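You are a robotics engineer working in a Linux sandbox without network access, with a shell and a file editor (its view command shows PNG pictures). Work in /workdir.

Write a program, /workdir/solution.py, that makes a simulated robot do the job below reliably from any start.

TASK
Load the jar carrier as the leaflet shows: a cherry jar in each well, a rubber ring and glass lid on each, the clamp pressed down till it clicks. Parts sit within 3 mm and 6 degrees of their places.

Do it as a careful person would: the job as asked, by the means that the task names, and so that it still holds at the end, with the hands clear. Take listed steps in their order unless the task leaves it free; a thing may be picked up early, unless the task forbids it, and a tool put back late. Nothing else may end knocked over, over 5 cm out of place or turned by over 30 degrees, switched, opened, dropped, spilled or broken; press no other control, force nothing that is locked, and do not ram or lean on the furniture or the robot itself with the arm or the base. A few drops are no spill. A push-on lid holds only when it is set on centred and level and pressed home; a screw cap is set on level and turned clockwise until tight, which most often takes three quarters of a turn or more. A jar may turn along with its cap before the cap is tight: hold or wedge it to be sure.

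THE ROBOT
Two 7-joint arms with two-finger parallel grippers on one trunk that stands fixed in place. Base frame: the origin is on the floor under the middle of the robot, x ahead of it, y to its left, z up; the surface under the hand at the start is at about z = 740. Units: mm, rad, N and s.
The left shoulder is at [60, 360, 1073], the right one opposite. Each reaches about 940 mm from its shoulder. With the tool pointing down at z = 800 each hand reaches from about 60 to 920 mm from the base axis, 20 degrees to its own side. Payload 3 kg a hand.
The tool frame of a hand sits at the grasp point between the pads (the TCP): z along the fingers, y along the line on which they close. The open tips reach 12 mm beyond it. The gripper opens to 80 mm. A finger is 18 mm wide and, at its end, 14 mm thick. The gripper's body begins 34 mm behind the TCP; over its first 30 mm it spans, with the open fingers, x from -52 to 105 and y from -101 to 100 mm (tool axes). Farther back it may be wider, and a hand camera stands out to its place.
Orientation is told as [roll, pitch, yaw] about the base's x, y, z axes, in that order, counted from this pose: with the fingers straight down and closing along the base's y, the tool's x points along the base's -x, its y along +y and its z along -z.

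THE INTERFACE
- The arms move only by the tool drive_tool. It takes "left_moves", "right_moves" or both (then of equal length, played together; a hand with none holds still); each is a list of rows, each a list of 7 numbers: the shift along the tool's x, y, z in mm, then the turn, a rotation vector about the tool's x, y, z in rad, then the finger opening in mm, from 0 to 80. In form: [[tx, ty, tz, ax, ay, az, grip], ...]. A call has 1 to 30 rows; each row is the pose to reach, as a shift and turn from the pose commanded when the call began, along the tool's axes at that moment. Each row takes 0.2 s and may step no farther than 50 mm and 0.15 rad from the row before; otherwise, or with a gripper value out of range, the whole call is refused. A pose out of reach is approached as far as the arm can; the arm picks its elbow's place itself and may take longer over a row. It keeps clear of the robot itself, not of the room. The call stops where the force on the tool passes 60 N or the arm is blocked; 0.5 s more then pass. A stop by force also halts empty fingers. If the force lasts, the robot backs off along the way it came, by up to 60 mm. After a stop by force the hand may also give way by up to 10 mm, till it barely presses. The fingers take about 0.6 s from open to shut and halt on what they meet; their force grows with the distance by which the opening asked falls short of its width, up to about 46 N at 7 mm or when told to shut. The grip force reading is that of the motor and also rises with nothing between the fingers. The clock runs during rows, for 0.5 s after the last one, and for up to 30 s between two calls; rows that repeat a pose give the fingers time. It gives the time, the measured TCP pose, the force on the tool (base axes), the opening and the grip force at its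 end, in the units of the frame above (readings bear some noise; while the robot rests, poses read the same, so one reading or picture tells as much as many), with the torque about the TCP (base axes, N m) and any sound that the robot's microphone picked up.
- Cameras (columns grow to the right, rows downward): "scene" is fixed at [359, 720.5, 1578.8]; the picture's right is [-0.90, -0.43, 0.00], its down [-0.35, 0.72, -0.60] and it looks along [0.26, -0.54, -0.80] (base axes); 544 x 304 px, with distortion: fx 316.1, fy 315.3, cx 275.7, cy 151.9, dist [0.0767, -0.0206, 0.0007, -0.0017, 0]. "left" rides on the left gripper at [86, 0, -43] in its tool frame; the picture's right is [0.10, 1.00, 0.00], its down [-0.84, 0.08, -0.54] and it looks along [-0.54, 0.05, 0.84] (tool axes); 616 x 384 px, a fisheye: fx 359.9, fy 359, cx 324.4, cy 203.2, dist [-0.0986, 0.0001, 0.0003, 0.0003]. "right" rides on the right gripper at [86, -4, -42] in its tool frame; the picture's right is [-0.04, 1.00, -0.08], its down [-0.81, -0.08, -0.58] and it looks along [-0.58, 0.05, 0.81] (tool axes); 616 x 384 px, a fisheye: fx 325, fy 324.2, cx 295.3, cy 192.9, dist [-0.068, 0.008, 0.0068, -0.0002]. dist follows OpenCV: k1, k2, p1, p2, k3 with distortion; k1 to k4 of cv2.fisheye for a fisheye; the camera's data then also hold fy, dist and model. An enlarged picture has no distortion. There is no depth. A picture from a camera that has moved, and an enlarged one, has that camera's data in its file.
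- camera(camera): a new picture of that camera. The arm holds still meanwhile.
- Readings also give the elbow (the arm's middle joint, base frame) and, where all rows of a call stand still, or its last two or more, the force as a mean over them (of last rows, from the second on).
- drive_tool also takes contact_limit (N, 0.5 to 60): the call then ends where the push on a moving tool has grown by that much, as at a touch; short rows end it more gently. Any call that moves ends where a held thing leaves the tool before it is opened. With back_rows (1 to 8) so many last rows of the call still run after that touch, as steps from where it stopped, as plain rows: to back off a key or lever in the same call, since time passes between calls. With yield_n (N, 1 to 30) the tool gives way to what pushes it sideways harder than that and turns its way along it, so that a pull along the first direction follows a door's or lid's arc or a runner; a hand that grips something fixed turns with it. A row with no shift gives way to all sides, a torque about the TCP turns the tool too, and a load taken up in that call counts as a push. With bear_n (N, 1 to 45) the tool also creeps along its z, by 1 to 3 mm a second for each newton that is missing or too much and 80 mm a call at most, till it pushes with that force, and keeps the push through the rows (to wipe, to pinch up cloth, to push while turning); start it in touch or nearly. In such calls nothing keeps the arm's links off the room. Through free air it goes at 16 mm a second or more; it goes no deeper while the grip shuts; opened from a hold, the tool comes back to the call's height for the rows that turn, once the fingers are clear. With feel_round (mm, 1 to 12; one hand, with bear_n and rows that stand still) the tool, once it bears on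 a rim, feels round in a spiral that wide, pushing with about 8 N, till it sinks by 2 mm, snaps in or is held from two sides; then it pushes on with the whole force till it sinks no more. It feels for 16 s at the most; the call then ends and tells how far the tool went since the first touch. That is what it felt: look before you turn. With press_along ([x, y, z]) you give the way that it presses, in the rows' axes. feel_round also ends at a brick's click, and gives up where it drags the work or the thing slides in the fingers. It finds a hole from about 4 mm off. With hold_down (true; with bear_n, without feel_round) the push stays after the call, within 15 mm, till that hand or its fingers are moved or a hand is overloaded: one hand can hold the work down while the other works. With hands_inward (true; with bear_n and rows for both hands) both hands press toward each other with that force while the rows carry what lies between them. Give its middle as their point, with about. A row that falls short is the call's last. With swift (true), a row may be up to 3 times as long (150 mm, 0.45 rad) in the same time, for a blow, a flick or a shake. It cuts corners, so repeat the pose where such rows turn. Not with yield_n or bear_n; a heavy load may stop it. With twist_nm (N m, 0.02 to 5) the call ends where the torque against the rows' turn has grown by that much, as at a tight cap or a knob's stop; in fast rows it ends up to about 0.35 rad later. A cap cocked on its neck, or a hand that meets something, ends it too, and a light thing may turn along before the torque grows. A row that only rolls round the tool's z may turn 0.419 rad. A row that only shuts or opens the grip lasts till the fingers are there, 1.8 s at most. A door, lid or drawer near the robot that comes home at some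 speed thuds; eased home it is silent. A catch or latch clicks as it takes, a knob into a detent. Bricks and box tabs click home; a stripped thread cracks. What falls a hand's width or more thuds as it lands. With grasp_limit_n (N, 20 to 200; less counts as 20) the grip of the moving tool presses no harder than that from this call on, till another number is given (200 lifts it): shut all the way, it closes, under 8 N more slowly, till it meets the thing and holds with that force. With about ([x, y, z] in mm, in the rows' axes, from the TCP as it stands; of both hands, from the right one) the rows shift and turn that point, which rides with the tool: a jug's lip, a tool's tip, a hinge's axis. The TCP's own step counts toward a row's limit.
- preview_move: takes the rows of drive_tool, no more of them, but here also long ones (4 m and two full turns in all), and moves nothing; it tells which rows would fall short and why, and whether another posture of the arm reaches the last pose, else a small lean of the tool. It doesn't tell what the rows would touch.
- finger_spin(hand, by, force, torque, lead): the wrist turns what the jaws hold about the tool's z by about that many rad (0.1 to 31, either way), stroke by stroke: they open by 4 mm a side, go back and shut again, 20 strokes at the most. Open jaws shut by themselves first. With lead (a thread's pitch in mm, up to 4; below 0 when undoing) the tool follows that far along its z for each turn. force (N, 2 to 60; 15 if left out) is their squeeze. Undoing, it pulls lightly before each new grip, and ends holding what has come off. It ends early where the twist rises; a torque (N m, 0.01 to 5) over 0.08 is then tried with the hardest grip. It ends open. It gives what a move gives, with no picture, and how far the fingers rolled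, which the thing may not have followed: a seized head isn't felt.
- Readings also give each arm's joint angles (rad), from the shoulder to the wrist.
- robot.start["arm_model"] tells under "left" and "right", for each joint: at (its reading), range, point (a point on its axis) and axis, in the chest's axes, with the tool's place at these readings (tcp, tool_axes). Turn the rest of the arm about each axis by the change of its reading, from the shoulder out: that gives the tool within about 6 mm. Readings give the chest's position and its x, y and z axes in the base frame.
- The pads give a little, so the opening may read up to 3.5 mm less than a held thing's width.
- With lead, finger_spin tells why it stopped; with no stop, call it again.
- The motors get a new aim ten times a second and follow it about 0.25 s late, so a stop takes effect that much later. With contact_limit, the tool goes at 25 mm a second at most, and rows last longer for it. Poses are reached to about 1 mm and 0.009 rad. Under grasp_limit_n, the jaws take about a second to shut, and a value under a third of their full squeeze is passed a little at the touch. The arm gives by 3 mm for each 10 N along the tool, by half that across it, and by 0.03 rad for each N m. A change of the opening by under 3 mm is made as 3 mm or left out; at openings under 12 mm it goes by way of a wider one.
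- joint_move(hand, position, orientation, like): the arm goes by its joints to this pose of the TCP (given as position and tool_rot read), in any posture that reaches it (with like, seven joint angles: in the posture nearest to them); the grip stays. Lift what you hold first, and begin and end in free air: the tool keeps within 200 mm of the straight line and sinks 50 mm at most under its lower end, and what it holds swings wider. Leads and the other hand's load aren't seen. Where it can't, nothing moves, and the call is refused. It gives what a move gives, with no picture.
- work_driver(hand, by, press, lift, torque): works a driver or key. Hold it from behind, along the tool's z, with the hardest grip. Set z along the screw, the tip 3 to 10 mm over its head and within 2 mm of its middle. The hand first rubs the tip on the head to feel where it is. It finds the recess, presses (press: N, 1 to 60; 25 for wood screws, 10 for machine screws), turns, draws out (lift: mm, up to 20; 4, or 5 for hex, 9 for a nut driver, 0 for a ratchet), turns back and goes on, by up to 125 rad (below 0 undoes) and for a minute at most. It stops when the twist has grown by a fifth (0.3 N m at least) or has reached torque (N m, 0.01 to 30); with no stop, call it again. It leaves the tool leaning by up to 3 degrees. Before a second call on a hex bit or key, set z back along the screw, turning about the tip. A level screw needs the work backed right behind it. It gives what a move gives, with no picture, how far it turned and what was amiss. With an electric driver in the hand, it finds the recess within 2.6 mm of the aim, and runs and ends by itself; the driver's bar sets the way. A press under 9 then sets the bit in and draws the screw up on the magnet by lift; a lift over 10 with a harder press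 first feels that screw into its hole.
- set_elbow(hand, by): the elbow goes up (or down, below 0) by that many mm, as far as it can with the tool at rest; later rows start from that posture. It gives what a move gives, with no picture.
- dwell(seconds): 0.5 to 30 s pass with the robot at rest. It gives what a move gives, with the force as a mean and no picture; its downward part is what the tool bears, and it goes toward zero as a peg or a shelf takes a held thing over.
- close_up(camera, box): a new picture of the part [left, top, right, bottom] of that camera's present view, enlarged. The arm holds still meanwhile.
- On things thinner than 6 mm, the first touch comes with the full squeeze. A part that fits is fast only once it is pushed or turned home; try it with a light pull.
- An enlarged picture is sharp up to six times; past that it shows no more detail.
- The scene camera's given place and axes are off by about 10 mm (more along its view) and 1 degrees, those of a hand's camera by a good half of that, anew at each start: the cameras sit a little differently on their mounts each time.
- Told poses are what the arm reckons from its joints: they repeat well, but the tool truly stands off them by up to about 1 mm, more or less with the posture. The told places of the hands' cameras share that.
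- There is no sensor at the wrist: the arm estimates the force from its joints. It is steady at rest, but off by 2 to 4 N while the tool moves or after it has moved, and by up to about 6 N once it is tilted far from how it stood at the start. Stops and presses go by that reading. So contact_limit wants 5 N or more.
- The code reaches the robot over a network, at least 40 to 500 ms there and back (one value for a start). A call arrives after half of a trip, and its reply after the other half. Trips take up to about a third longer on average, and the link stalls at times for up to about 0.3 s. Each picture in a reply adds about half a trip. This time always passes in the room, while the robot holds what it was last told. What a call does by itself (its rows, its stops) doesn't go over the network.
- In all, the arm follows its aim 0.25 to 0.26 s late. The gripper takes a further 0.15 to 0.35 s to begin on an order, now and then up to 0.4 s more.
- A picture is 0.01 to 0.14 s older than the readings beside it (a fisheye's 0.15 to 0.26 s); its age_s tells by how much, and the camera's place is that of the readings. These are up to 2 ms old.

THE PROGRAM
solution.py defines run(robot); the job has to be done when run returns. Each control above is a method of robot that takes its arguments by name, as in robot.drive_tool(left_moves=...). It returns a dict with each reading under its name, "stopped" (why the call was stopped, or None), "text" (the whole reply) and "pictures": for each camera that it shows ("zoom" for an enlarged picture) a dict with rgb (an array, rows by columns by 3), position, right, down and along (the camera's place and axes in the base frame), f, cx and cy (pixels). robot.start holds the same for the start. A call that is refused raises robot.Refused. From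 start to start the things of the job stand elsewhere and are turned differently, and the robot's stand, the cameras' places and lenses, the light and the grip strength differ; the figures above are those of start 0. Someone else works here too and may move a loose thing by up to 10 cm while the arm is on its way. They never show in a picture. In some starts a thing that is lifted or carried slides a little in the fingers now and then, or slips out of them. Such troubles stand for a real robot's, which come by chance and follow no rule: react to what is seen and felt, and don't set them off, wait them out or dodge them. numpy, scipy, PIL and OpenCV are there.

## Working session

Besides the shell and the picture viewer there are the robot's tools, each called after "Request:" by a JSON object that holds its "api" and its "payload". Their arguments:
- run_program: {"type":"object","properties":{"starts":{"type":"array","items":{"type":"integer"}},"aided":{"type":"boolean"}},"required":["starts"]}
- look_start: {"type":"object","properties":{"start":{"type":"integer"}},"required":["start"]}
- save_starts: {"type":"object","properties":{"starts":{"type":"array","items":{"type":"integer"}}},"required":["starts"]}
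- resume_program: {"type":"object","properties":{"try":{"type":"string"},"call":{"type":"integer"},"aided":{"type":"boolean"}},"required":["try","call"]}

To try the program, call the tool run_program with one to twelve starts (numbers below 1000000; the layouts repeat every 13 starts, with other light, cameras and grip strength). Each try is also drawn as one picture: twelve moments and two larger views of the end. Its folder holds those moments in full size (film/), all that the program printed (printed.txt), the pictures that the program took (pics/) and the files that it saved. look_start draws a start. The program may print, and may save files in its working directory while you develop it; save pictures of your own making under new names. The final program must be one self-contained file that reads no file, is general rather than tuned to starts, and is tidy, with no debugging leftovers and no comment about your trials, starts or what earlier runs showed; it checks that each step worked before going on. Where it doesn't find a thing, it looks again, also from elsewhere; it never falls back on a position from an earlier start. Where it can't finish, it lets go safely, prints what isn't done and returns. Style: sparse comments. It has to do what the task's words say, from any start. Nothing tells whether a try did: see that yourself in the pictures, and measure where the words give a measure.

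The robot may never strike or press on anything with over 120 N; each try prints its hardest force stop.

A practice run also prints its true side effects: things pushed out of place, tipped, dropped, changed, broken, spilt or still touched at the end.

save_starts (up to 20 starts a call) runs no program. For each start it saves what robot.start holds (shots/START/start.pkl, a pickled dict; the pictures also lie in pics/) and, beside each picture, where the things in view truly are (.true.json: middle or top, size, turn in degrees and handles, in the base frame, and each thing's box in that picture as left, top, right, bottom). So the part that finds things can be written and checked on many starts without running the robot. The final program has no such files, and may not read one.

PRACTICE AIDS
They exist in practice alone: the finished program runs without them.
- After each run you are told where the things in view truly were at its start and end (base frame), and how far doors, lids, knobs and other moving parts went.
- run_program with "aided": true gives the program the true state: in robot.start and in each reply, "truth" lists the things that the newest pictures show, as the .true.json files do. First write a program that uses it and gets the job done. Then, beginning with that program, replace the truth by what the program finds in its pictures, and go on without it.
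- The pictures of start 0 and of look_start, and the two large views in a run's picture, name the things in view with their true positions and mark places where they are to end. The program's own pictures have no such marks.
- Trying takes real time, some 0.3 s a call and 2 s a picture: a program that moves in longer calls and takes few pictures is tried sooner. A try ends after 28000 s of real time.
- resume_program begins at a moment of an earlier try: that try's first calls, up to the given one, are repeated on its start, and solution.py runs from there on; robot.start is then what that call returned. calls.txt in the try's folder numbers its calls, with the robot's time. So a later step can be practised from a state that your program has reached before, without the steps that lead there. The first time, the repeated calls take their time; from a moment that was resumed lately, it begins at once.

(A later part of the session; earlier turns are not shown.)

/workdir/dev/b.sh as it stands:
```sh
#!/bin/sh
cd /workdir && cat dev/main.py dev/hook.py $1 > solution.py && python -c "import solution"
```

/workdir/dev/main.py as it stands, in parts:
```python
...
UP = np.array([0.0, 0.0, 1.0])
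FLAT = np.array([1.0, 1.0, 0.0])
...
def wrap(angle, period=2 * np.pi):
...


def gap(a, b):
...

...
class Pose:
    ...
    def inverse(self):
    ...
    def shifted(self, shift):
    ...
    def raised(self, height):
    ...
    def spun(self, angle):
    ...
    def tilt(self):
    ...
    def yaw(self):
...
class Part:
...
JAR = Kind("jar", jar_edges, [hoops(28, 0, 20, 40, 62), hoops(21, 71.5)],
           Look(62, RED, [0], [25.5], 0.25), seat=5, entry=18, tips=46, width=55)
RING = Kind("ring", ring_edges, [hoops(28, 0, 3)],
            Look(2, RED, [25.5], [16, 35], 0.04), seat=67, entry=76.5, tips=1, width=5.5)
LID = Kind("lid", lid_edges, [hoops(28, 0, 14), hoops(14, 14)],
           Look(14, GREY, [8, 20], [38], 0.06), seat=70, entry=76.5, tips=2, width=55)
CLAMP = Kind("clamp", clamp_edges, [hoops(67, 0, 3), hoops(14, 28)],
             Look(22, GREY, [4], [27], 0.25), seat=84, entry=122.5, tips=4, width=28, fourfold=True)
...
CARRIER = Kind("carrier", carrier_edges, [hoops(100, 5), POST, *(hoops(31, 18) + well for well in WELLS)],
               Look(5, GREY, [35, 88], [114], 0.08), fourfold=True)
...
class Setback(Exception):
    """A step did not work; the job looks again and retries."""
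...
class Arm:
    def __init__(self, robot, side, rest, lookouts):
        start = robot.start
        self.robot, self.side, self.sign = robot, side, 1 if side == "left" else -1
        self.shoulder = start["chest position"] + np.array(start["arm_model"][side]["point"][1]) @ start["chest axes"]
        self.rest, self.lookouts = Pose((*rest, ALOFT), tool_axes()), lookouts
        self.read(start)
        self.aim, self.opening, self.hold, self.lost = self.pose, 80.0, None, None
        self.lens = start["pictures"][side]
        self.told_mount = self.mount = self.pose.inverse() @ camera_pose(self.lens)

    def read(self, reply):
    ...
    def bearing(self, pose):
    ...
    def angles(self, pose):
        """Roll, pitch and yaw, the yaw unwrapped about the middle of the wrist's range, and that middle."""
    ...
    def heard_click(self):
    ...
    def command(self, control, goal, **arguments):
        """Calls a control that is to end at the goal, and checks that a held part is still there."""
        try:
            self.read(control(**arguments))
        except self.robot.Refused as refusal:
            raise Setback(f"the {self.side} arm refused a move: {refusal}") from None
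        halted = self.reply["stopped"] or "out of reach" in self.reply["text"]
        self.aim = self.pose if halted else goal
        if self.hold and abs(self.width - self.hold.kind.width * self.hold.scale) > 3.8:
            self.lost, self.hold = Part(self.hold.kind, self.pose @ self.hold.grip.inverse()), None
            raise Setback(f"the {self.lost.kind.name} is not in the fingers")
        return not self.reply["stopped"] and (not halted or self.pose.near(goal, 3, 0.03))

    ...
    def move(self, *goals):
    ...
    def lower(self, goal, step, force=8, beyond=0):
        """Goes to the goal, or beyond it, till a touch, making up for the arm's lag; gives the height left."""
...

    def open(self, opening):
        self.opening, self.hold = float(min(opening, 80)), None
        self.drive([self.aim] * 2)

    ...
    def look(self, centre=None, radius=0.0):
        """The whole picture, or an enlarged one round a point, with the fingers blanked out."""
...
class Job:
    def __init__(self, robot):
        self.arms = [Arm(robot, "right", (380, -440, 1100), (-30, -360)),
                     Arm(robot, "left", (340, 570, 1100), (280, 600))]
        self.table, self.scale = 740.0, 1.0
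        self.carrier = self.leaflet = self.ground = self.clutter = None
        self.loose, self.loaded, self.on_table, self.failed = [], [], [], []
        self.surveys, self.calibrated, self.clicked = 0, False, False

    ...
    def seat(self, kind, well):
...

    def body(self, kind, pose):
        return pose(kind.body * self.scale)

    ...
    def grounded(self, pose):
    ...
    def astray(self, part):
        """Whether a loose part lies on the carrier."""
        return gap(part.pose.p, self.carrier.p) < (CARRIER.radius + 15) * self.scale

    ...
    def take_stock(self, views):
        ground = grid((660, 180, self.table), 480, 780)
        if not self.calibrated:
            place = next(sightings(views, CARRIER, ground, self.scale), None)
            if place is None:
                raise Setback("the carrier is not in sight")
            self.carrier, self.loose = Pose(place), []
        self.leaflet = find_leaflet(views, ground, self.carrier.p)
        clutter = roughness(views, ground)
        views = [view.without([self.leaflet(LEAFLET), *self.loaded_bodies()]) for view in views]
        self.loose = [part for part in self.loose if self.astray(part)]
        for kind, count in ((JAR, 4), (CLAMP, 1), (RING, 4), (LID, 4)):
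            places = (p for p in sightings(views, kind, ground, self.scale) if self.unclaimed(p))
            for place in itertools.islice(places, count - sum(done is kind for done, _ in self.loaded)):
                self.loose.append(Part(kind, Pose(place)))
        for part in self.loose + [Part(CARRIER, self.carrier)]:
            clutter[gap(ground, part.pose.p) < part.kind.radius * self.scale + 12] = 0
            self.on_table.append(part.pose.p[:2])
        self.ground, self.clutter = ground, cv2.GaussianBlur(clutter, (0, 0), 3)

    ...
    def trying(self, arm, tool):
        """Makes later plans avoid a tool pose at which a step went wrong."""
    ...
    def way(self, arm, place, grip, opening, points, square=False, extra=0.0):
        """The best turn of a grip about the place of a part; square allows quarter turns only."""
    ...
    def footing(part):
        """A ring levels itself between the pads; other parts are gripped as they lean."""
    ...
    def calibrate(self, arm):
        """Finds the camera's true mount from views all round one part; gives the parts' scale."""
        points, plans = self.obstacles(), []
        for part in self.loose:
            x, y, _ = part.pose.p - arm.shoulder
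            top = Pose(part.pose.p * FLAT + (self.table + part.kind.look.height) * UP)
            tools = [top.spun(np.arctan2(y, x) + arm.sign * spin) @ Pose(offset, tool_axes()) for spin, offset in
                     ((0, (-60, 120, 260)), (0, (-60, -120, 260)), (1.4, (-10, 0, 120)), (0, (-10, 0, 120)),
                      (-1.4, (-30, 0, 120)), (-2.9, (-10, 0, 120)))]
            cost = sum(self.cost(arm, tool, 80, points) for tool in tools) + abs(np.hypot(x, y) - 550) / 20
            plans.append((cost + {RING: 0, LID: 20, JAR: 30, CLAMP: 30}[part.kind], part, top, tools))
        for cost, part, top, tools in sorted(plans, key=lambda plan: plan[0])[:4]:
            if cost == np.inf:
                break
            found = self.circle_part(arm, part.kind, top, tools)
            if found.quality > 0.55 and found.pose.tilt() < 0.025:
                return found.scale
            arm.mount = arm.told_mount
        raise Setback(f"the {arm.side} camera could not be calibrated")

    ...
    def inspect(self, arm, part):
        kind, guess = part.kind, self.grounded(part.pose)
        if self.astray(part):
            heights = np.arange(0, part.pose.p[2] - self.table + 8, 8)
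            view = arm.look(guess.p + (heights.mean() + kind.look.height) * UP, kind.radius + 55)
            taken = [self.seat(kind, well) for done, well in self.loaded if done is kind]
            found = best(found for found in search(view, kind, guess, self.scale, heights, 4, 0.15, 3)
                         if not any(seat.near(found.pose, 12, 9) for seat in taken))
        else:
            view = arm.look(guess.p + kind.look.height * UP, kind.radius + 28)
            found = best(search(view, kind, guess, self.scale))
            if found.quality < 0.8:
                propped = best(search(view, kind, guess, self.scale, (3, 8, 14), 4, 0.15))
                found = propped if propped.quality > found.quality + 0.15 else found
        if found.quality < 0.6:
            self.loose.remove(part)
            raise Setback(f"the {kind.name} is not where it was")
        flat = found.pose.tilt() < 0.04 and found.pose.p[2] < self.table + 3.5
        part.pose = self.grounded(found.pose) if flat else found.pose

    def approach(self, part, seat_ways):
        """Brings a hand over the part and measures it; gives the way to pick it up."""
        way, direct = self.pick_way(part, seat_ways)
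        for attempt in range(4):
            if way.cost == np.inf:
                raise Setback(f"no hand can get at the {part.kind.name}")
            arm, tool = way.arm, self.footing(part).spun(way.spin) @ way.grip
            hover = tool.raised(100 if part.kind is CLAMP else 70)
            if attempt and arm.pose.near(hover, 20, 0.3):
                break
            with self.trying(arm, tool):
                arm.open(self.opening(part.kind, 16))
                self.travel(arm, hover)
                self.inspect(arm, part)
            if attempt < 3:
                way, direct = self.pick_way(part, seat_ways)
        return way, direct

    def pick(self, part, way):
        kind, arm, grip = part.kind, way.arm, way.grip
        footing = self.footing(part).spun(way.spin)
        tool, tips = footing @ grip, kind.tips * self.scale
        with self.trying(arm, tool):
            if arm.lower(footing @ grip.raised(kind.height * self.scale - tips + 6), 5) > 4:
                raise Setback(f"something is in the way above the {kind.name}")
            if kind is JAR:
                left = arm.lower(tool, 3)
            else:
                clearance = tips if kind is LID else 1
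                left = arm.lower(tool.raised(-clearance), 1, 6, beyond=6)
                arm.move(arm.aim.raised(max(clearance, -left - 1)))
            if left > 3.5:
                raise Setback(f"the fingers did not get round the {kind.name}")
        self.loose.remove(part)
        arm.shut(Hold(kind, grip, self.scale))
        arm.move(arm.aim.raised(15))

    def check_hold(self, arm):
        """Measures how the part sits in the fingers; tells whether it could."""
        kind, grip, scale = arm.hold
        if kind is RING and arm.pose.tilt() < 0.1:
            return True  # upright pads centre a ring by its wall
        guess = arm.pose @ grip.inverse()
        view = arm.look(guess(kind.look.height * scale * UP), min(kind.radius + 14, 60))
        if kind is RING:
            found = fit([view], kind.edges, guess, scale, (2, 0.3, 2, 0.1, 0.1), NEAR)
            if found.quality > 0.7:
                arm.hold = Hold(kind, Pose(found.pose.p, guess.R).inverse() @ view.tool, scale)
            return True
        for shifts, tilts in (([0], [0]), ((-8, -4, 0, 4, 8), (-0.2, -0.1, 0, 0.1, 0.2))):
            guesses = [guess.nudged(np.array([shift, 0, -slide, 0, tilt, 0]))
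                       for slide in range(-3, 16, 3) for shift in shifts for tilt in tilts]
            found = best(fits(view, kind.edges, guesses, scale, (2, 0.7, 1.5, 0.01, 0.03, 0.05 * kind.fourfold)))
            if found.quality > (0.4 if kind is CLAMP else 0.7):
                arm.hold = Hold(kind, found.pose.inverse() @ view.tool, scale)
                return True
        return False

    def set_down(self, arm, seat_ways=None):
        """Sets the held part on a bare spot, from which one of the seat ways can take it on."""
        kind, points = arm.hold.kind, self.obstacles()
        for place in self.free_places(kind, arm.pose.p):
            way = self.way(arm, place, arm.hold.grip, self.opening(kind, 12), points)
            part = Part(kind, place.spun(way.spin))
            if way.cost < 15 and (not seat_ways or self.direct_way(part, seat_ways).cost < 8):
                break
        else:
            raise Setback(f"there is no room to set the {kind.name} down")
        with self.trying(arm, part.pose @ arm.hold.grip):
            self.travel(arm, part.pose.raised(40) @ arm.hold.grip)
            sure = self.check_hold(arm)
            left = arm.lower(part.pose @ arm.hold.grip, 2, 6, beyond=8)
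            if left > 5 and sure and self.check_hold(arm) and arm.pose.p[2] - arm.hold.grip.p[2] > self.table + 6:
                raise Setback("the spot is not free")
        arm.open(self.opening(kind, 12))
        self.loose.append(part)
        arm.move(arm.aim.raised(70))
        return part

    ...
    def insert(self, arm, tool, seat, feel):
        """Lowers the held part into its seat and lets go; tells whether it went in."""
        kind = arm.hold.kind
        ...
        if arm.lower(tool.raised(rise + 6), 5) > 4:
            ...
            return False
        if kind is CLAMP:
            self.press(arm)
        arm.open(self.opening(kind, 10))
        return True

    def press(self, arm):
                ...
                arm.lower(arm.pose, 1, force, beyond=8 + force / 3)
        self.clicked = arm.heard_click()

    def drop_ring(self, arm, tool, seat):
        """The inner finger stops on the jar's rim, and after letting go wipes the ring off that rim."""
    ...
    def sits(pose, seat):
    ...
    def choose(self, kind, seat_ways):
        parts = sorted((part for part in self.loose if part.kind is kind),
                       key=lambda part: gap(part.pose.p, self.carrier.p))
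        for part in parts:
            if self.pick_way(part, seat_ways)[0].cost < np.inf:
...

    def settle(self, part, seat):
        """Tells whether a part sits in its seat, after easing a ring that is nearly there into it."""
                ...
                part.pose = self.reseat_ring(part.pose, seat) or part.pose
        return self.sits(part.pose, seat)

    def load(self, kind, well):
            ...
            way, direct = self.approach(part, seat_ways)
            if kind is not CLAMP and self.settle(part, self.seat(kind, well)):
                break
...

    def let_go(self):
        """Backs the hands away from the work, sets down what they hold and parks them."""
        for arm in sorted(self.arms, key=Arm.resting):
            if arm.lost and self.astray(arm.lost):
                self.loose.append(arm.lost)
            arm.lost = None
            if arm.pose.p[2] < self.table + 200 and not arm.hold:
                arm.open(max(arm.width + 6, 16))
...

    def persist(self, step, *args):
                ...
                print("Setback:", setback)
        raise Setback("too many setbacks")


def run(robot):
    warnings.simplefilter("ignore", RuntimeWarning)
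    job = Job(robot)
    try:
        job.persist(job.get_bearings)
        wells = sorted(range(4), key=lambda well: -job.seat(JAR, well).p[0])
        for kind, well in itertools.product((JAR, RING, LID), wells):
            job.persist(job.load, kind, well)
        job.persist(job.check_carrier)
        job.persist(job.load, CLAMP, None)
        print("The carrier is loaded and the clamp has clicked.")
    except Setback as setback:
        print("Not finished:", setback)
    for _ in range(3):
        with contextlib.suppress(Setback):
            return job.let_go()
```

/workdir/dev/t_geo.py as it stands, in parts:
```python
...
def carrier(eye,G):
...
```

```bash
cd /workdir/dev; cat > ed.py <<'E'
class Ed:
    def __init__(s,p='/workdir/dev/main.py'): s.p=p;s.s=open(p).read()
    def rep(s,a,b):
        assert s.s.count(a)==1,(s.s.count(a),a)
        s.s=s.s.replace(a,b)
    def between(s,a,b,new):
        assert s.s.count(a)==1,(s.s.count(a),a)
        i=s.s.index(a);j=s.s.index(b,i) if b else len(s.s)
        s.s=s.s[:i]+new+s.s[j:]
    def save(s): open(s.p,'w').write(s.s)
E
python - <<'E'
from ed import Ed
e=Ed();rep,between=e.rep,e.between
rep("< (CARRIER.radius + 15) * self.scale","< (CARRIER.radius + part.kind.radius - 13) * self.scale")
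rep("self.loose, self.loaded, self.on_table, self.failed = [], [], [], []","self.loose, self.loaded, self.on_table, self.failed, self.missed = [], [], [], [], []")
rep('''            for place in itertools.islice(places, count - sum(done is kind for done, _ in self.loaded)):
''','''            count += sum(part.kind is kind for part in self.missed) - sum(done is kind for done, _ in self.loaded)
            for place in itertools.islice(places, count):
''')
rep('''            self.loose.remove(part)
            raise Setback(f"the {kind.name} is not where it was")''','''            self.loose.remove(part)
            self.missed.append(part)
            raise Setback(f"the {kind.name} is not where it was")''')
between('''        parts = sorted((part for part in self.loose if part.kind is kind),''','        for part in parts:','''        def order(part):
            misses = sum(gap(part.pose.p, missed.pose.p) < 20 for missed in self.missed)
            return misses, gap(part.pose.p, self.carrier.p)

        parts = sorted((part for part in self.loose if part.kind is kind), key=order)
''')
rep('''        with self.trying(arm, tool):
            if arm.lower(footing @''','''        if kind is RING:
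            tool = tool.raised((footing.p - tool.p) * FLAT @ part.pose.R[:, 2])
        with self.trying(arm, tool):
            if arm.lower(footing @''')
rep("if arm.lower(footing @ grip.raised(kind.height * self.scale - tips + 6), 5) > 4:","if arm.lower(tool.shifted((kind.height * self.scale - tips + 6) * footing.R[:, 2]), 5) > 4:")
rep("arm.move(arm.aim.raised(max(clearance, -left - 1)))","arm.move(arm.aim.raised(clearance if left > -3.5 else -left))")
rep("self.aim, self.opening, self.hold, self.lost = self.pose, 80.0, None, None","self.aim, self.opening, self.hold, self.released = self.pose, 80.0, None, None")
rep('''            self.lost, self.hold = Part(self.hold.kind, self.pose @ self.hold.grip.inverse()), None
            raise Setback(f"the {self.lost.kind.name} is not in the fingers")''','''            self.release()
            raise Setback(f"the {self.released.kind.name} is not in the fingers")''')
rep('''    def open(self, opening):
        self.opening, self.hold = float(min(opening, 80)), None
''','''    def release(self):
        if self.hold:
            self.released, self.hold = Part(self.hold.kind, self.pose @ self.hold.grip.inverse()), None

    def open(self, opening):
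        self.release()
        self.opening = float(min(opening, 80))
''')
rep('''            if arm.lost and self.astray(arm.lost):
                self.loose.append(arm.lost)
            arm.lost = None
''','''            if arm.released and self.astray(arm.released):
                self.loose.append(arm.released)
            arm.released = None
''')
rep('''        if kind is CLAMP:
            self.press(arm)
''','''        if kind is CLAMP and not self.press(arm):
            return False
''')
rep('''        self.clicked = arm.heard_click()
''','''        self.clicked = arm.heard_click()
        return self.clicked
''')
rep("        return self.sits(part.pose, seat)\n","        return self.clicked if part.kind is CLAMP else self.sits(part.pose, seat)\n")
rep("if kind is not CLAMP and self.settle(part, self.seat(kind, well)):","if self.settle(part, self.seat(kind, well)):")
rep('''            self.loose.append(part)
            if self.clicked if kind is CLAMP else self.settle(part, seat):''','''            way.arm.released = None
            self.loose.append(part)
            if self.settle(part, seat):''')
rep('''            x, y, _ = part.pose.p - arm.shoulder
            top = Pose(part.pose.p * FLAT + (self.table + part.kind.look.height) * UP)
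            tools = [top.spun(np.arctan2(y, x) + arm.sign * spin)''','''            top = self.grounded(part.pose).raised(part.kind.look.height)
            tools = [top.spun(arm.bearing(top) + arm.sign * spin)''')
rep("abs(np.hypot(x, y) - 550) / 20","abs(gap(top.p, arm.shoulder) - 550) / 20")
between('def run(robot):',None,'''def run(robot):
    warnings.simplefilter("ignore", RuntimeWarning)
    job = Job(robot)
    try:
        job.persist(job.get_bearings)
        wells = sorted(range(4), key=lambda well: -job.seat(JAR, well).p[0])
        for kind, well in itertools.product((JAR, RING, LID), wells):
            job.persist(job.load, kind, well)
        job.persist(job.check_carrier)
        job.persist(job.load, CLAMP, None)
        print("The carrier is loaded and the clamp has clicked.")
    except Setback as setback:
        left = [f"{job.wanted(kind)} x {kind.name}" for kind in (JAR, RING, LID, CLAMP) if job.wanted(kind)]
        print(f"Stopped after {setback}. Not loaded: {', '.join(left)}.")
    job.finish()
''')
rep('''        raise Setback("too many setbacks")
''','''        raise Setback("too many setbacks")

    def finish(self):
        for attempt in range(4):
            with contextlib.suppress(Setback):
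                for arm in self.arms:
                    if arm.hold and attempt > 1:
                        arm.lower(arm.pose.raised(self.table - arm.pose.p[2]), 2, 6)
                        arm.open(arm.width + 10)
                return self.let_go()
''')
rep('''        for kind, count in ((JAR, 4), (CLAMP, 1), (RING, 4), (LID, 4)):''','''        for kind in (JAR, CLAMP, RING, LID):''')
rep('''            count += sum(part.kind is kind for part in self.missed) - sum(done is kind for done, _ in self.loaded)
''','''            count = self.wanted(kind) + sum(part.kind is kind for part in self.missed)
''')
rep('''    def body(self, kind''','''    def wanted(self, kind):
        return (1 if kind is CLAMP else 4) - sum(done is kind for done, _ in self.loaded)

    def body(self, kind''')
e.save()
E
cat > hook.py <<'E'


# ---- development hook ----
import pickle, time, sys, traceback, builtins
np.set_printoptions(precision=1, suppress=True, linewidth=200)
_N={'ring':'rubber ring','lid':'glass lid','jar':'cherry jar','clamp':'lid clamp','carrier':'jar carrier','plate':'jar carrier'}
class _G: calls=0; truth=[]; fits=[]; where=['-']; depth=0; clock=0; job=None; pics={}; meta={}; log=[]; digest=[]; reply=None
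def _log(*a): _G.log.append(' '.join(map(str,a)))
def print(*a): _log('>>>',*a); _G.digest.append('%d '%_G.calls+' '.join(map(str,a))[:90])
class _Robot:
    def __init__(s,r): s._r=r; s.start=r.start; s.Refused=r.Refused
    def __getattr__(s,n):
        f=getattr(s._r,n)
        def g(**k):
            o=f(**k); _G.calls+=1; _G.clock=o.get('clock',_G.clock)
            if o.get('pictures'):
                _G.truth=o.get('truth') or []
                for p in o['pictures'].values(): p['truth']=_G.truth; p['call']=_G.calls
            x=[l for l in o['text'].split('\n') if 'heard' in l or 'reach' in l or 'felt' in l or 'feel' in l]
            if n=='set_elbow': _log('   elbow',_G.calls,k['hand'],_G.reply[k['hand']+'_joint angles'][:3],o[k['hand']+'_joint angles'][:3])
            if 'feel_round' in k: _log('   feel',o['text'].replace('\n',' | ')[-400:])
            if x or (o['stopped'] and 'contact_limit' not in k): _log('   !',_G.calls,o['stopped'],x)
            if 'left_position' in o: _G.reply=o
            return o
        return g
def _err(name,pose,T,h):
    c=pose(np.array([0,0,h/2]));T=[t for t in T if t['name']==_N[name]]
    if not T: return 'at %s tilt %.1f'%(c,np.degrees(pose.tilt()))
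    t=min(T,key=lambda t:np.linalg.norm(t['centre']-c));s='err %s tilt %.1f/%s'%(c-t['centre'],np.degrees(pose.tilt()),t.get('tilt'))
    if name in('clamp','carrier') and 'yaw' in t: s+=' dyaw %.1f'%wrap(np.degrees(pose.yaw())-t['yaw'],90)
    return s
def _keep(v):
    c=v.picture['call']
    if c not in _G.pics: _G.pics[c]=dict(v.picture,rgb=cv2.imencode('.png',np.asarray(v.picture['rgb']))[1])
    return dict(call=c,mask=np.packbits(np.isnan(v.log[...,0])),side=v.arm.side,told=(v.arm.told_mount.p,v.arm.told_mount.R),mount=(v.arm.mount.p,v.arm.mount.R))
_K={k.name:k for k in(JAR,RING,LID,CLAMP,CARRIER)};_K['plate']=CARRIER
def _record(r):
    V,shape,pose,scale,spread,_=_G.meta[id(r)];name=[n for n in _K if n in shape.__name__.split('_')][-1];arm=V[0].arm
    if _G.where[-1]=='check_hold': pose=arm.pose@arm.hold.grip.inverse()
    if _G.where[-1]!='circle_part' or len(V)>1 or r.quality<.7:
        _log('   fit',V[-1].picture['call'],_G.where[-1],name,'q %.2f'%r.quality,'moved',r.pose.p-pose.p,_err(name,r.pose,V[-1].picture['truth'],_K[name].height*r.scale))
    if _G.where[-1]=='check_hold' and name!='ring' and np.linalg.norm(r.pose.p-pose.p)>4: print('slid',name,r.pose.p-pose.p)
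    _G.fits.append(dict(views=[_keep(v) for v in V],name=_K[name].name,shape=shape.__name__,where=_G.where[-1],guess=(pose.p,pose.R),scale=scale,spread=spread,result=(r.pose.p,r.pose.R),q=r.quality,table=_G.job.table,held=arm.hold and arm.hold.kind.name))
_fit,_fits,_best=fit,fits,best
def fit(V,shape,pose,scale,spread,*a,**k):
    r=_fit(V,shape,pose,scale,spread,*a,**k);_G.meta[id(r)]=(V,shape,pose,scale,spread,r)
    if not _G.depth: _record(r)
    return r
def fits(*a,**k):
    _G.depth+=1
    try: return _fits(*a,**k)
    finally: _G.depth-=1
def best(c):
    r=_best(c)
    if id(r) in _G.meta: _record(r)
    return r
def _show(a):
    return a.side if isinstance(a,Arm) else a.name if isinstance(a,Kind) else '%s%s'%(a.kind.name,a.pose.p.round()) if isinstance(a,Part) else '' if isinstance(a,list) else '%.4g'%a if isinstance(a,float) else '%s cost %.0f lean %.0f'%(a.arm.side,a.cost,np.degrees(a.grip.tilt())) if isinstance(a,Way) else ' '.join(map(_show,a)) if isinstance(a,tuple) else '' if isinstance(a,Pose) else str(a)
def _wrap(n,loud):
    f=getattr(Job,n)
    def g(s,*a,**k):
        _G.job=s;_G.where.append(n)
        if len(_G.where)<4: _G.meta.clear()
        if loud: _log('[%d %.0fs] %s'%(_G.calls,_G.clock,n),_show(a))
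        if n=='reseat_ring': print('reseat')
        try: r=f(s,*a,**k)
        finally: _G.where.pop()
        if n=='insert' and not r: print('insert failed')
        if n in('touch_table','calibrate'): _log('   ->',_show(r),*([a[0].mount.p-a[0].told_mount.p] if n=='calibrate' else []))
        if n=='pick': _log('   -> w',a[1].arm.width,'rot',np.degrees(a[1].arm.angles(a[1].arm.pose)[0]))
        if n=='take_stock':
            T=[t for v in a[0] for t in v.picture['truth']];_G.fits.append(dict(views=[_keep(v) for v in a[0]],name='survey',where=n,table=s.table,scale=s.scale))
            C=[t for t in T if t['name']=='jar carrier']
            _log('   stock',' '.join('%s(%d,%d)%s'%(p.kind.name,*p.pose.p[:2],'/%d'%min([gap(p.pose.p,np.array(t['centre'])) for t in T if t['name']==_N[p.kind.name]]+[999]) if T else '') for p in s.loose+[Part(CARRIER,s.carrier)]),'table %.1f scale %.3f'%(s.table,s.scale),C and (C[0]['foot_top_z'][0],C[0]['size'][0]/200))
        return r
    setattr(Job,n,g)
for _n in('touch_table','calibrate','pick','put','set_down','load','take_stock','press','reseat_ring','stand_up'):
    if hasattr(Job,_n): _wrap(_n,1)
for _n in list(vars(Job)):
    if _n.startswith(('check_','inspect','find_','circle_')): _wrap(_n,0)
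_lower=Arm.lower
def _l(s,goal,step,*a,**k):
    r=_lower(s,goal,step,*a,**k)
    if step<5 or s.reply['stopped'] or abs(r)>1.5: _log('   lower',_G.calls,'left %.1f'%r,'xy',(s.pose.p-goal.p)[:2],'z %.1f'%(s.pose.p[2]-_G.job.table),'F',s.reply[s.side+'_wrist_force'],(s.reply['stopped'] or '')[:18])
    return r
Arm.lower=_l
_run=run
def run(robot):
    t=time.process_time();t1=time.time()
    try: _run(_Robot(robot))
    except Exception: _log(traceback.format_exc());print('EXC',traceback.format_exc()[-90:])
    pickle.dump((_G.fits,_G.pics),open('fits.pkl','wb'));_log('cpu %.0f real %.0f'%(time.process_time()-t,time.time()-t1))
    open('log.txt','w').write('\n'.join(_G.log)+'\n');builtins.print('; '.join(_G.digest)[:700])
E
sh b.sh; df -h /workdir | tail -1
```

```text
/dev/vda        252G  3.2G   78G   4% /
```

Request:
{"api": "run_program", "payload": {"starts": [4,5], "aided": true}}

```text
start 4: the program ran to its end; ended at 0 s after 0 calls; force stops 0; side effects: none; picture: runs/014_start4/film.png
truly, at the start (base frame, mm): jar carrier middle [516.0, 239.0, 803.0], turned -83.0 degrees; cherry jar middle [322.0, 365.0, 778.0], turned 159.0 degrees; rubber ring middle [548.0, -60.0, 743.0], turned -13.0 degrees; glass lid middle [389.0, 111.0, 749.0], turned 60.0 degrees; cherry jar middle [388.0, 441.0, 778.0], turned 7.0 degrees; rubber ring middle [860.0, -23.0, 743.0], turned 64.0 degrees; glass lid middle [544.0, -166.0, 749.0], turned -144.0 degrees; cherry jar middle [322.0, 577.0, 778.0], turned -4.0 degrees; rubber ring middle [669.0, -104.0, 743.0], turned 138.0 degrees; glass lid middle [454.0, -42.0, 749.0], turned 157.0 degrees; cherry jar middle [657.0, 438.0, 778.0], turned -21.0 degrees; rubber ring middle [330.0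, 220.0, 743.0], turned 68.0 degrees; glass lid middle [715.0, 82.0, 749.0], turned -162.0 degrees; lid clamp middle [481.0, 581.0, 756.0], turned 172.0 degrees; ring stand middle [519.0, 53.0, 752.0], turned 101.0 degrees; leaflet middle [870.0, 302.0, 865.0], turned -76.0 degrees
truly, at the end (base frame, mm): jar carrier middle [516.0, 239.0, 803.0], turned -83.0 degrees; cherry jar middle [322.0, 365.0, 778.0], turned 159.0 degrees; rubber ring middle [548.0, -60.0, 743.0], turned -13.0 degrees; glass lid middle [389.0, 111.0, 749.0], turned 60.0 degrees; cherry jar middle [388.0, 441.0, 778.0], turned 7.0 degrees; rubber ring middle [860.0, -23.0, 743.0], turned 64.0 degrees; glass lid middle [544.0, -166.0, 749.0], turned -144.0 degrees; cherry jar middle [322.0, 577.0, 778.0], turned -4.0 degrees; rubber ring middle [669.0, -104.0, 743.0], turned 138.0 degrees; glass lid middle [454.0, -42.0, 749.0], turned 157.0 degrees; cherry jar middle [657.0, 438.0, 778.0], turned -21.0 degrees; rubber ring middle [330.0, 220.0, 743.0], turned 68.0 degrees; glass lid middle [715.0, 82.0, 749.0], turned -162.0 degrees; lid clamp middle [481.0, 581.0, 756.0], turned 172.0 degrees; ring stand middle [519.0, 53.0, 752.0], turned 101.0 degrees; leaflet middle [870.0, 302.0, 865.0], turned -76.0 degrees
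0 EXC re dimension 0, with gufunc signature (n?,k),(k,m?)->(n?,m?) (size 3 is different from

start 5: the program ran to its end; ended at 0 s after 0 calls; force stops 0; side effects: none; picture: runs/014_start5/film.png
truly, at the start (base frame, mm): jar carrier middle [582.0, 362.0, 810.0], turned -99.0 degrees; cherry jar middle [408.0, 399.0, 783.0], turned -3.0 degrees; rubber ring middle [347.0, 42.0, 746.0], turned 42.0 degrees; glass lid middle [391.0, 252.0, 752.0], turned 117.0 degrees; cherry jar middle [295.0, 561.0, 783.0], turned 158.0 degrees; rubber ring middle [480.0, -204.0, 746.0], turned -49.0 degrees; glass lid middle [462.0, -78.0, 752.0], turned -90.0 degrees; cherry jar middle [424.0, 510.0, 783.0], turned -33.0 degrees; rubber ring middle [577.0, 24.0, 746.0], turned 66.0 degrees; glass lid middle [554.0, -102.0, 752.0], turned -45.0 degrees; cherry jar middle [363.0, 661.0, 783.0], turned -67.0 degrees; rubber ring middle [764.0, 124.0, 746.0], turned 102.0 degrees; glass lid middle [688.0, 23.0, 752.0], turned 98.0 degrees; lid clamp middle [534.0, 697.0, 760.0], turned 89.0 degrees; ring stand middle [534.0, 166.0, 757.0], turned -72.0 degrees
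truly, at the end (base frame, mm): jar carrier middle [582.0, 362.0, 810.0], turned -99.0 degrees; cherry jar middle [408.0, 399.0, 783.0], turned -3.0 degrees; rubber ring middle [347.0, 42.0, 746.0], turned 42.0 degrees; glass lid middle [391.0, 252.0, 752.0], turned 117.0 degrees; cherry jar middle [295.0, 561.0, 783.0], turned 158.0 degrees; rubber ring middle [480.0, -204.0, 746.0], turned -49.0 degrees; glass lid middle [462.0, -78.0, 752.0], turned -90.0 degrees; cherry jar middle [424.0, 510.0, 783.0], turned -33.0 degrees; rubber ring middle [577.0, 24.0, 746.0], turned 66.0 degrees; glass lid middle [554.0, -102.0, 752.0], turned -45.0 degrees; cherry jar middle [363.0, 661.0, 783.0], turned -67.0 degrees; rubber ring middle [764.0, 124.0, 746.0], turned 102.0 degrees; glass lid middle [688.0, 23.0, 752.0], turned 98.0 degrees; lid clamp middle [534.0, 697.0, 760.0], turned 89.0 degrees; ring stand middle [534.0, 166.0, 757.0], turned -72.0 degrees
0 EXC re dimension 0, with gufunc signature (n?,k),(k,m?)->(n?,m?) (size 3 is different from
```

```bash
cd /workdir/dev; sed -i 's/(380, -440, 1100)/(380, -440)/; s/(340, 570, 1100)/(340, 570)/' main.py; sh b.sh; python -m pyflakes main.py 2>&1 | head -3
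```

```text
python3.13: No module named pyflakes
```

Request:
{"api": "run_program", "payload": {"starts": [4], "aided": true}}

```text
start 4: the program ran to its end; ended at 699 s after 331 calls; force stops 0; side effects: none; picture: runs/015_start4/film.png
truly, at the start (base frame, mm): jar carrier middle [516.0, 239.0, 803.0], turned -83.0 degrees; cherry jar middle [322.0, 365.0, 778.0], turned 159.0 degrees; rubber ring middle [548.0, -60.0, 743.0], turned -13.0 degrees; glass lid middle [389.0, 111.0, 749.0], turned 60.0 degrees; cherry jar middle [388.0, 441.0, 778.0], turned 7.0 degrees; rubber ring middle [860.0, -23.0, 743.0], turned 64.0 degrees; glass lid middle [544.0, -166.0, 749.0], turned -144.0 degrees; cherry jar middle [322.0, 577.0, 778.0], turned -4.0 degrees; rubber ring middle [669.0, -104.0, 743.0], turned 138.0 degrees; glass lid middle [454.0, -42.0, 749.0], turned 157.0 degrees; cherry jar middle [657.0, 438.0, 778.0], turned -21.0 degrees; rubber ring middle [330.0, 220.0, 743.0], turned 68.0 degrees; glass lid middle [715.0, 82.0, 749.0], turned -162.0 degrees; lid clamp middle [481.0, 581.0, 756.0], turned 172.0 degrees; ring stand middle [519.0, 53.0, 752.0], turned 101.0 degrees; leaflet middle [870.0, 302.0, 865.0], turned -76.0 degrees
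truly, at the end (base frame, mm): jar carrier middle [517.0, 239.0, 803.0], turned -83.0 degrees; cherry jar middle [566.0, 201.0, 783.0], turned 169.0 degrees; rubber ring middle [556.0, 288.0, 810.0], turned 40.0 degrees; glass lid middle [566.0, 201.0, 819.0], turned 67.0 degrees; cherry jar middle [556.0, 288.0, 783.0], turned -90.0 degrees; rubber ring middle [468.0, 277.0, 810.0], turned 10.0 degrees; glass lid middle [468.0, 277.0, 819.0], turned -136.0 degrees; cherry jar middle [468.0, 277.0, 783.0], turned -86.0 degrees; rubber ring middle [477.0, 190.0, 810.0], turned 149.0 degrees; glass lid middle [478.0, 190.0, 819.0], turned -121.0 degrees; cherry jar middle [478.0, 190.0, 783.0], turned 103.0 degrees; rubber ring middle [566.0, 202.0, 810.0], turned 73.0 degrees; glass lid middle [556.0, 288.0, 819.0], turned -170.0 degrees; lid clamp middle [517.0, 239.0, 841.0], turned 97.0 degrees
327 The carrier is loaded and the clamp has clicked.
```

```bash
cd /workdir; cut -c1-140 runs/015_start4/log.txt | sed -n '1,42p'; grep -c elbow runs/015_start4/log.txt; cut -c1-140 runs/015_start4/log.txt | tail -32
```

```text
[19 30s] take_stock 
   stock jar(327,577)/5 jar(662,435)/6 jar(322,362)/2 jar(390,437)/4 clamp(482,580)/1 ring(550,-65)/5 ring(675,-107)/6 ring(335,217)/5 ring(
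[19 30s] touch_table left
   lower 23 left 27.3 xy [-0.5  0.1] z 14.3 F [-0.6, 0.3, -1.0] stopped in row 16 
   -> 742.3
[24 49s] touch_table right
   lower 31 left 27.9 xy [0.6 0.5] z 14.9 F [0.3, -0.4, 1.3] stopped in row 15 
   -> 742.9
[32 72s] calibrate right
   elbow 45 right [-0.159, 0.527, 0.709] [0.353, 0.408, 0.185]
   ! 45 None ['right hand out of reach, approached as far as the arm can: row 1']
   fit 46 circle_part ring q 0.97 moved [0.7 2.1 0. ] err [0.8 0.2 1.1] tilt 0.1/0
   -> 1.006 [-2.2 -1.   1.5]
[46 96s] calibrate left
   elbow 62 left [0.065, 0.499, 0.742] [0.649, 0.374, 0.143]
   ! 62 None ['left hand out of reach, approached as far as the arm can: row 1']
   fit 63 circle_part lid q 0.91 moved [-7.5  5.7  0. ] err [-0.   1.1  0.6] tilt 0.1/0
   -> 1.007 [4.9 0.5 0.3]
[63 132s] take_stock 
   stock jar(320,577)/2 jar(662,437)/5 jar(320,362)/3 jar(387,440)/1 clamp(477,577)/4 ring(547,-60)/0 ring(670,-105)/1 ring(330,220)/0 ring(
   fit 68 check_carrier carrier q 0.78 moved [4.2 1.6 0.7] err [0.7 0.1 2.2] tilt 0.0/0 dyaw 0.2
[68 150s] load jar 3
   fit 74 inspect jar q 0.97 moved [ 1.9  2.4 -0. ] err [-0.1 -0.1  0.6] tilt 0.0/0
[74 165s] pick jar[322. 365. 743.] left cost 12 lean 14
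   lower 76 left 0.8 xy [0.2 0.2] z 60.7 F [-0.8, 0.1, -1.3] 
   -> w 55.9 rot [ 0.1 14.2  0.1]
[78 173s] put left 3
   fit 80 check_hold jar q 0.98 moved [-0.6 -0.  -1.9] err [0.9 1.1 0.9] tilt 0.5/0
   fit 81 check_seat carrier q 0.96 moved [ 0.4  0.7 -0.2] err [1.1 0.8 1.3] tilt 0.0/0 dyaw 0.3
   lower 83 left 0.3 xy [ 0.4 -0.4] z 67.2 F [-1.5, 0.3, -3.5] stopped in row 19 
   fit 86 check_seated jar q 0.98 moved [ 0.5 -0.5  0.4] err [0.8 1.3 0.8] tilt 0.0/0
[86 188s] load jar 0
   fit 89 inspect jar q 0.98 moved [0.6 1.6 0.2] err [0.1 0.6 0.8] tilt 0.0/0
[89 194s] pick jar[388. 442. 743.] left cost 0 lean 0
   lower 91 left 0.2 xy [0.3 0.3] z 58.5 F [0.5, -0.9, -1.2] 
   -> w 55.5 rot [0.  0.  0.2]
[93 203s] put left 0
   fit 95 check_hold jar q 0.95 moved [-0.1 -0.3 -0.3] err [-0.3  0.4  0.7] tilt 0.2/0
   fit 96 check_seat carrier q 0.70 moved [-0.6  0.1 -0.2] err [0.4 1.  1.3] tilt 0.0/0 dyaw 0.4
   lower 98 left -0.0 xy [-0.1 -0.4] z 63.4 F [-1.2, 0.6, -3.0] stopped in row 18 
   fit 101 check_seated jar q 0.94 moved [ 0.1  0.4 -0.1] err [-0.5  0.6  0.3] tilt 0.0/0
[101 216s] load jar 2
2
   fit 278 inspect lid q 0.98 moved [ 0.7 -1.2  0.2] err [-0.8 -0.2  0.8] tilt 0.0/0
[278 584s] pick lid[ 543. -166.  743.] right cost 26 lean 0
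   lower 280 left -0.1 xy [ 0.3 -0.1] z 11.9 F [0.7, 1.4, 0.0] stopped in row 25 
   -> w 55.1 rot [0.1 0.1 0.1]
[283 597s] set_down right 
   fit 285 check_hold lid q 1.00 moved [ 0.8 -0.5 -0. ] err [ 0.  -0.4  0.4] tilt 1.4/0
   lower 286 left 0.4 xy [0.1 0. ] z 14.5 F [0.3, 0.5, 0.2] stopped in row 22 
   fit 294 inspect lid q 0.98 moved [ 0.5  0.5 -0.1] err [0.5 0.5 0.5] tilt 0.0/0
[294 620s] pick lid[ 526. -134.  743.] left cost 0 lean 0
   lower 296 left -0.5 xy [-0.  -0.2] z 11.5 F [-0.3, -0.6, -0.9] stopped in row 26 
   -> w 55.1 rot [ 0.1 -0.1  0. ]
[299 634s] put left 1
   fit 301 check_hold lid q 1.00 moved [1.1 0.2 0.4] err [1.3 0.9 0.4] tilt 0.8/0
   fit 302 check_seat jar q 0.90 moved [ 1.5 -0.2  0.3] err [0.5 0.9 0.9] tilt 0.0/0
   lower 304 left -0.6 xy [0.5 0.3] z 83.9 F [0.5, 0.3, -1.4] stopped in row 14 
   fit 307 check_seated lid q 0.93 moved [-0.6 -0.1 -0.9] err [-0.1  0.8  0.5] tilt 0.3/0
   fit 309 check_carrier carrier q 0.95 moved [ 0.1 -0.2  0.4] err [-0.6  0.9  1.9] tilt 0.0/0 dyaw 0.2
[309 650s] load clamp None
   fit 312 inspect clamp q 0.85 moved [3.8 4.  0.2] err [0.3 0.5 0.9] tilt 0.0/0 dyaw -0.3
[312 655s] pick clamp[481. 582. 743.] left cost 1 lean 0
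   lower 315 left -0.6 xy [ 0.3 -0. ] z 14.4 F [-1.3, -0.2, -1.2] stopped in row 6 (
   -> w 28.1 rot [ 0.1  0.2 -8.1]
[318 672s] put left None
   fit 320 check_hold clamp q 0.80 moved [0.1 0.5 0.9] err [0.5 0.1 0.6] tilt 0.1/0 dyaw 0.2
   fit 321 check_seat carrier q 0.89 moved [ 0.5  0.3 -0.1] err [-0.1  1.2  1.4] tilt 0.0/0 dyaw 0.3
   lower 323 left 1.6 xy [ 0.1 -0.6] z 101.3 F [-1.4, 0.6, -1.4] stopped in row 24 
[323 684s] press left
   ! 324 stopped in row 11 (left hand): the force on the tool changed by as much as was asked; the commanded pose now lies on the row's line
   lower 324 left -1.0 xy [ 0.  -0.2] z 100.3 F [0.5, 1.0, 0.1] stopped in row 11 
   fit 327 check_seated clamp q 0.89 moved [-0.3 -0.3  0.2] err [-0.4  0.9  0.3] tilt 0.1/0 dyaw 0.0
>>> The carrier is loaded and the clamp has clicked.
cpu 18 real 788
```

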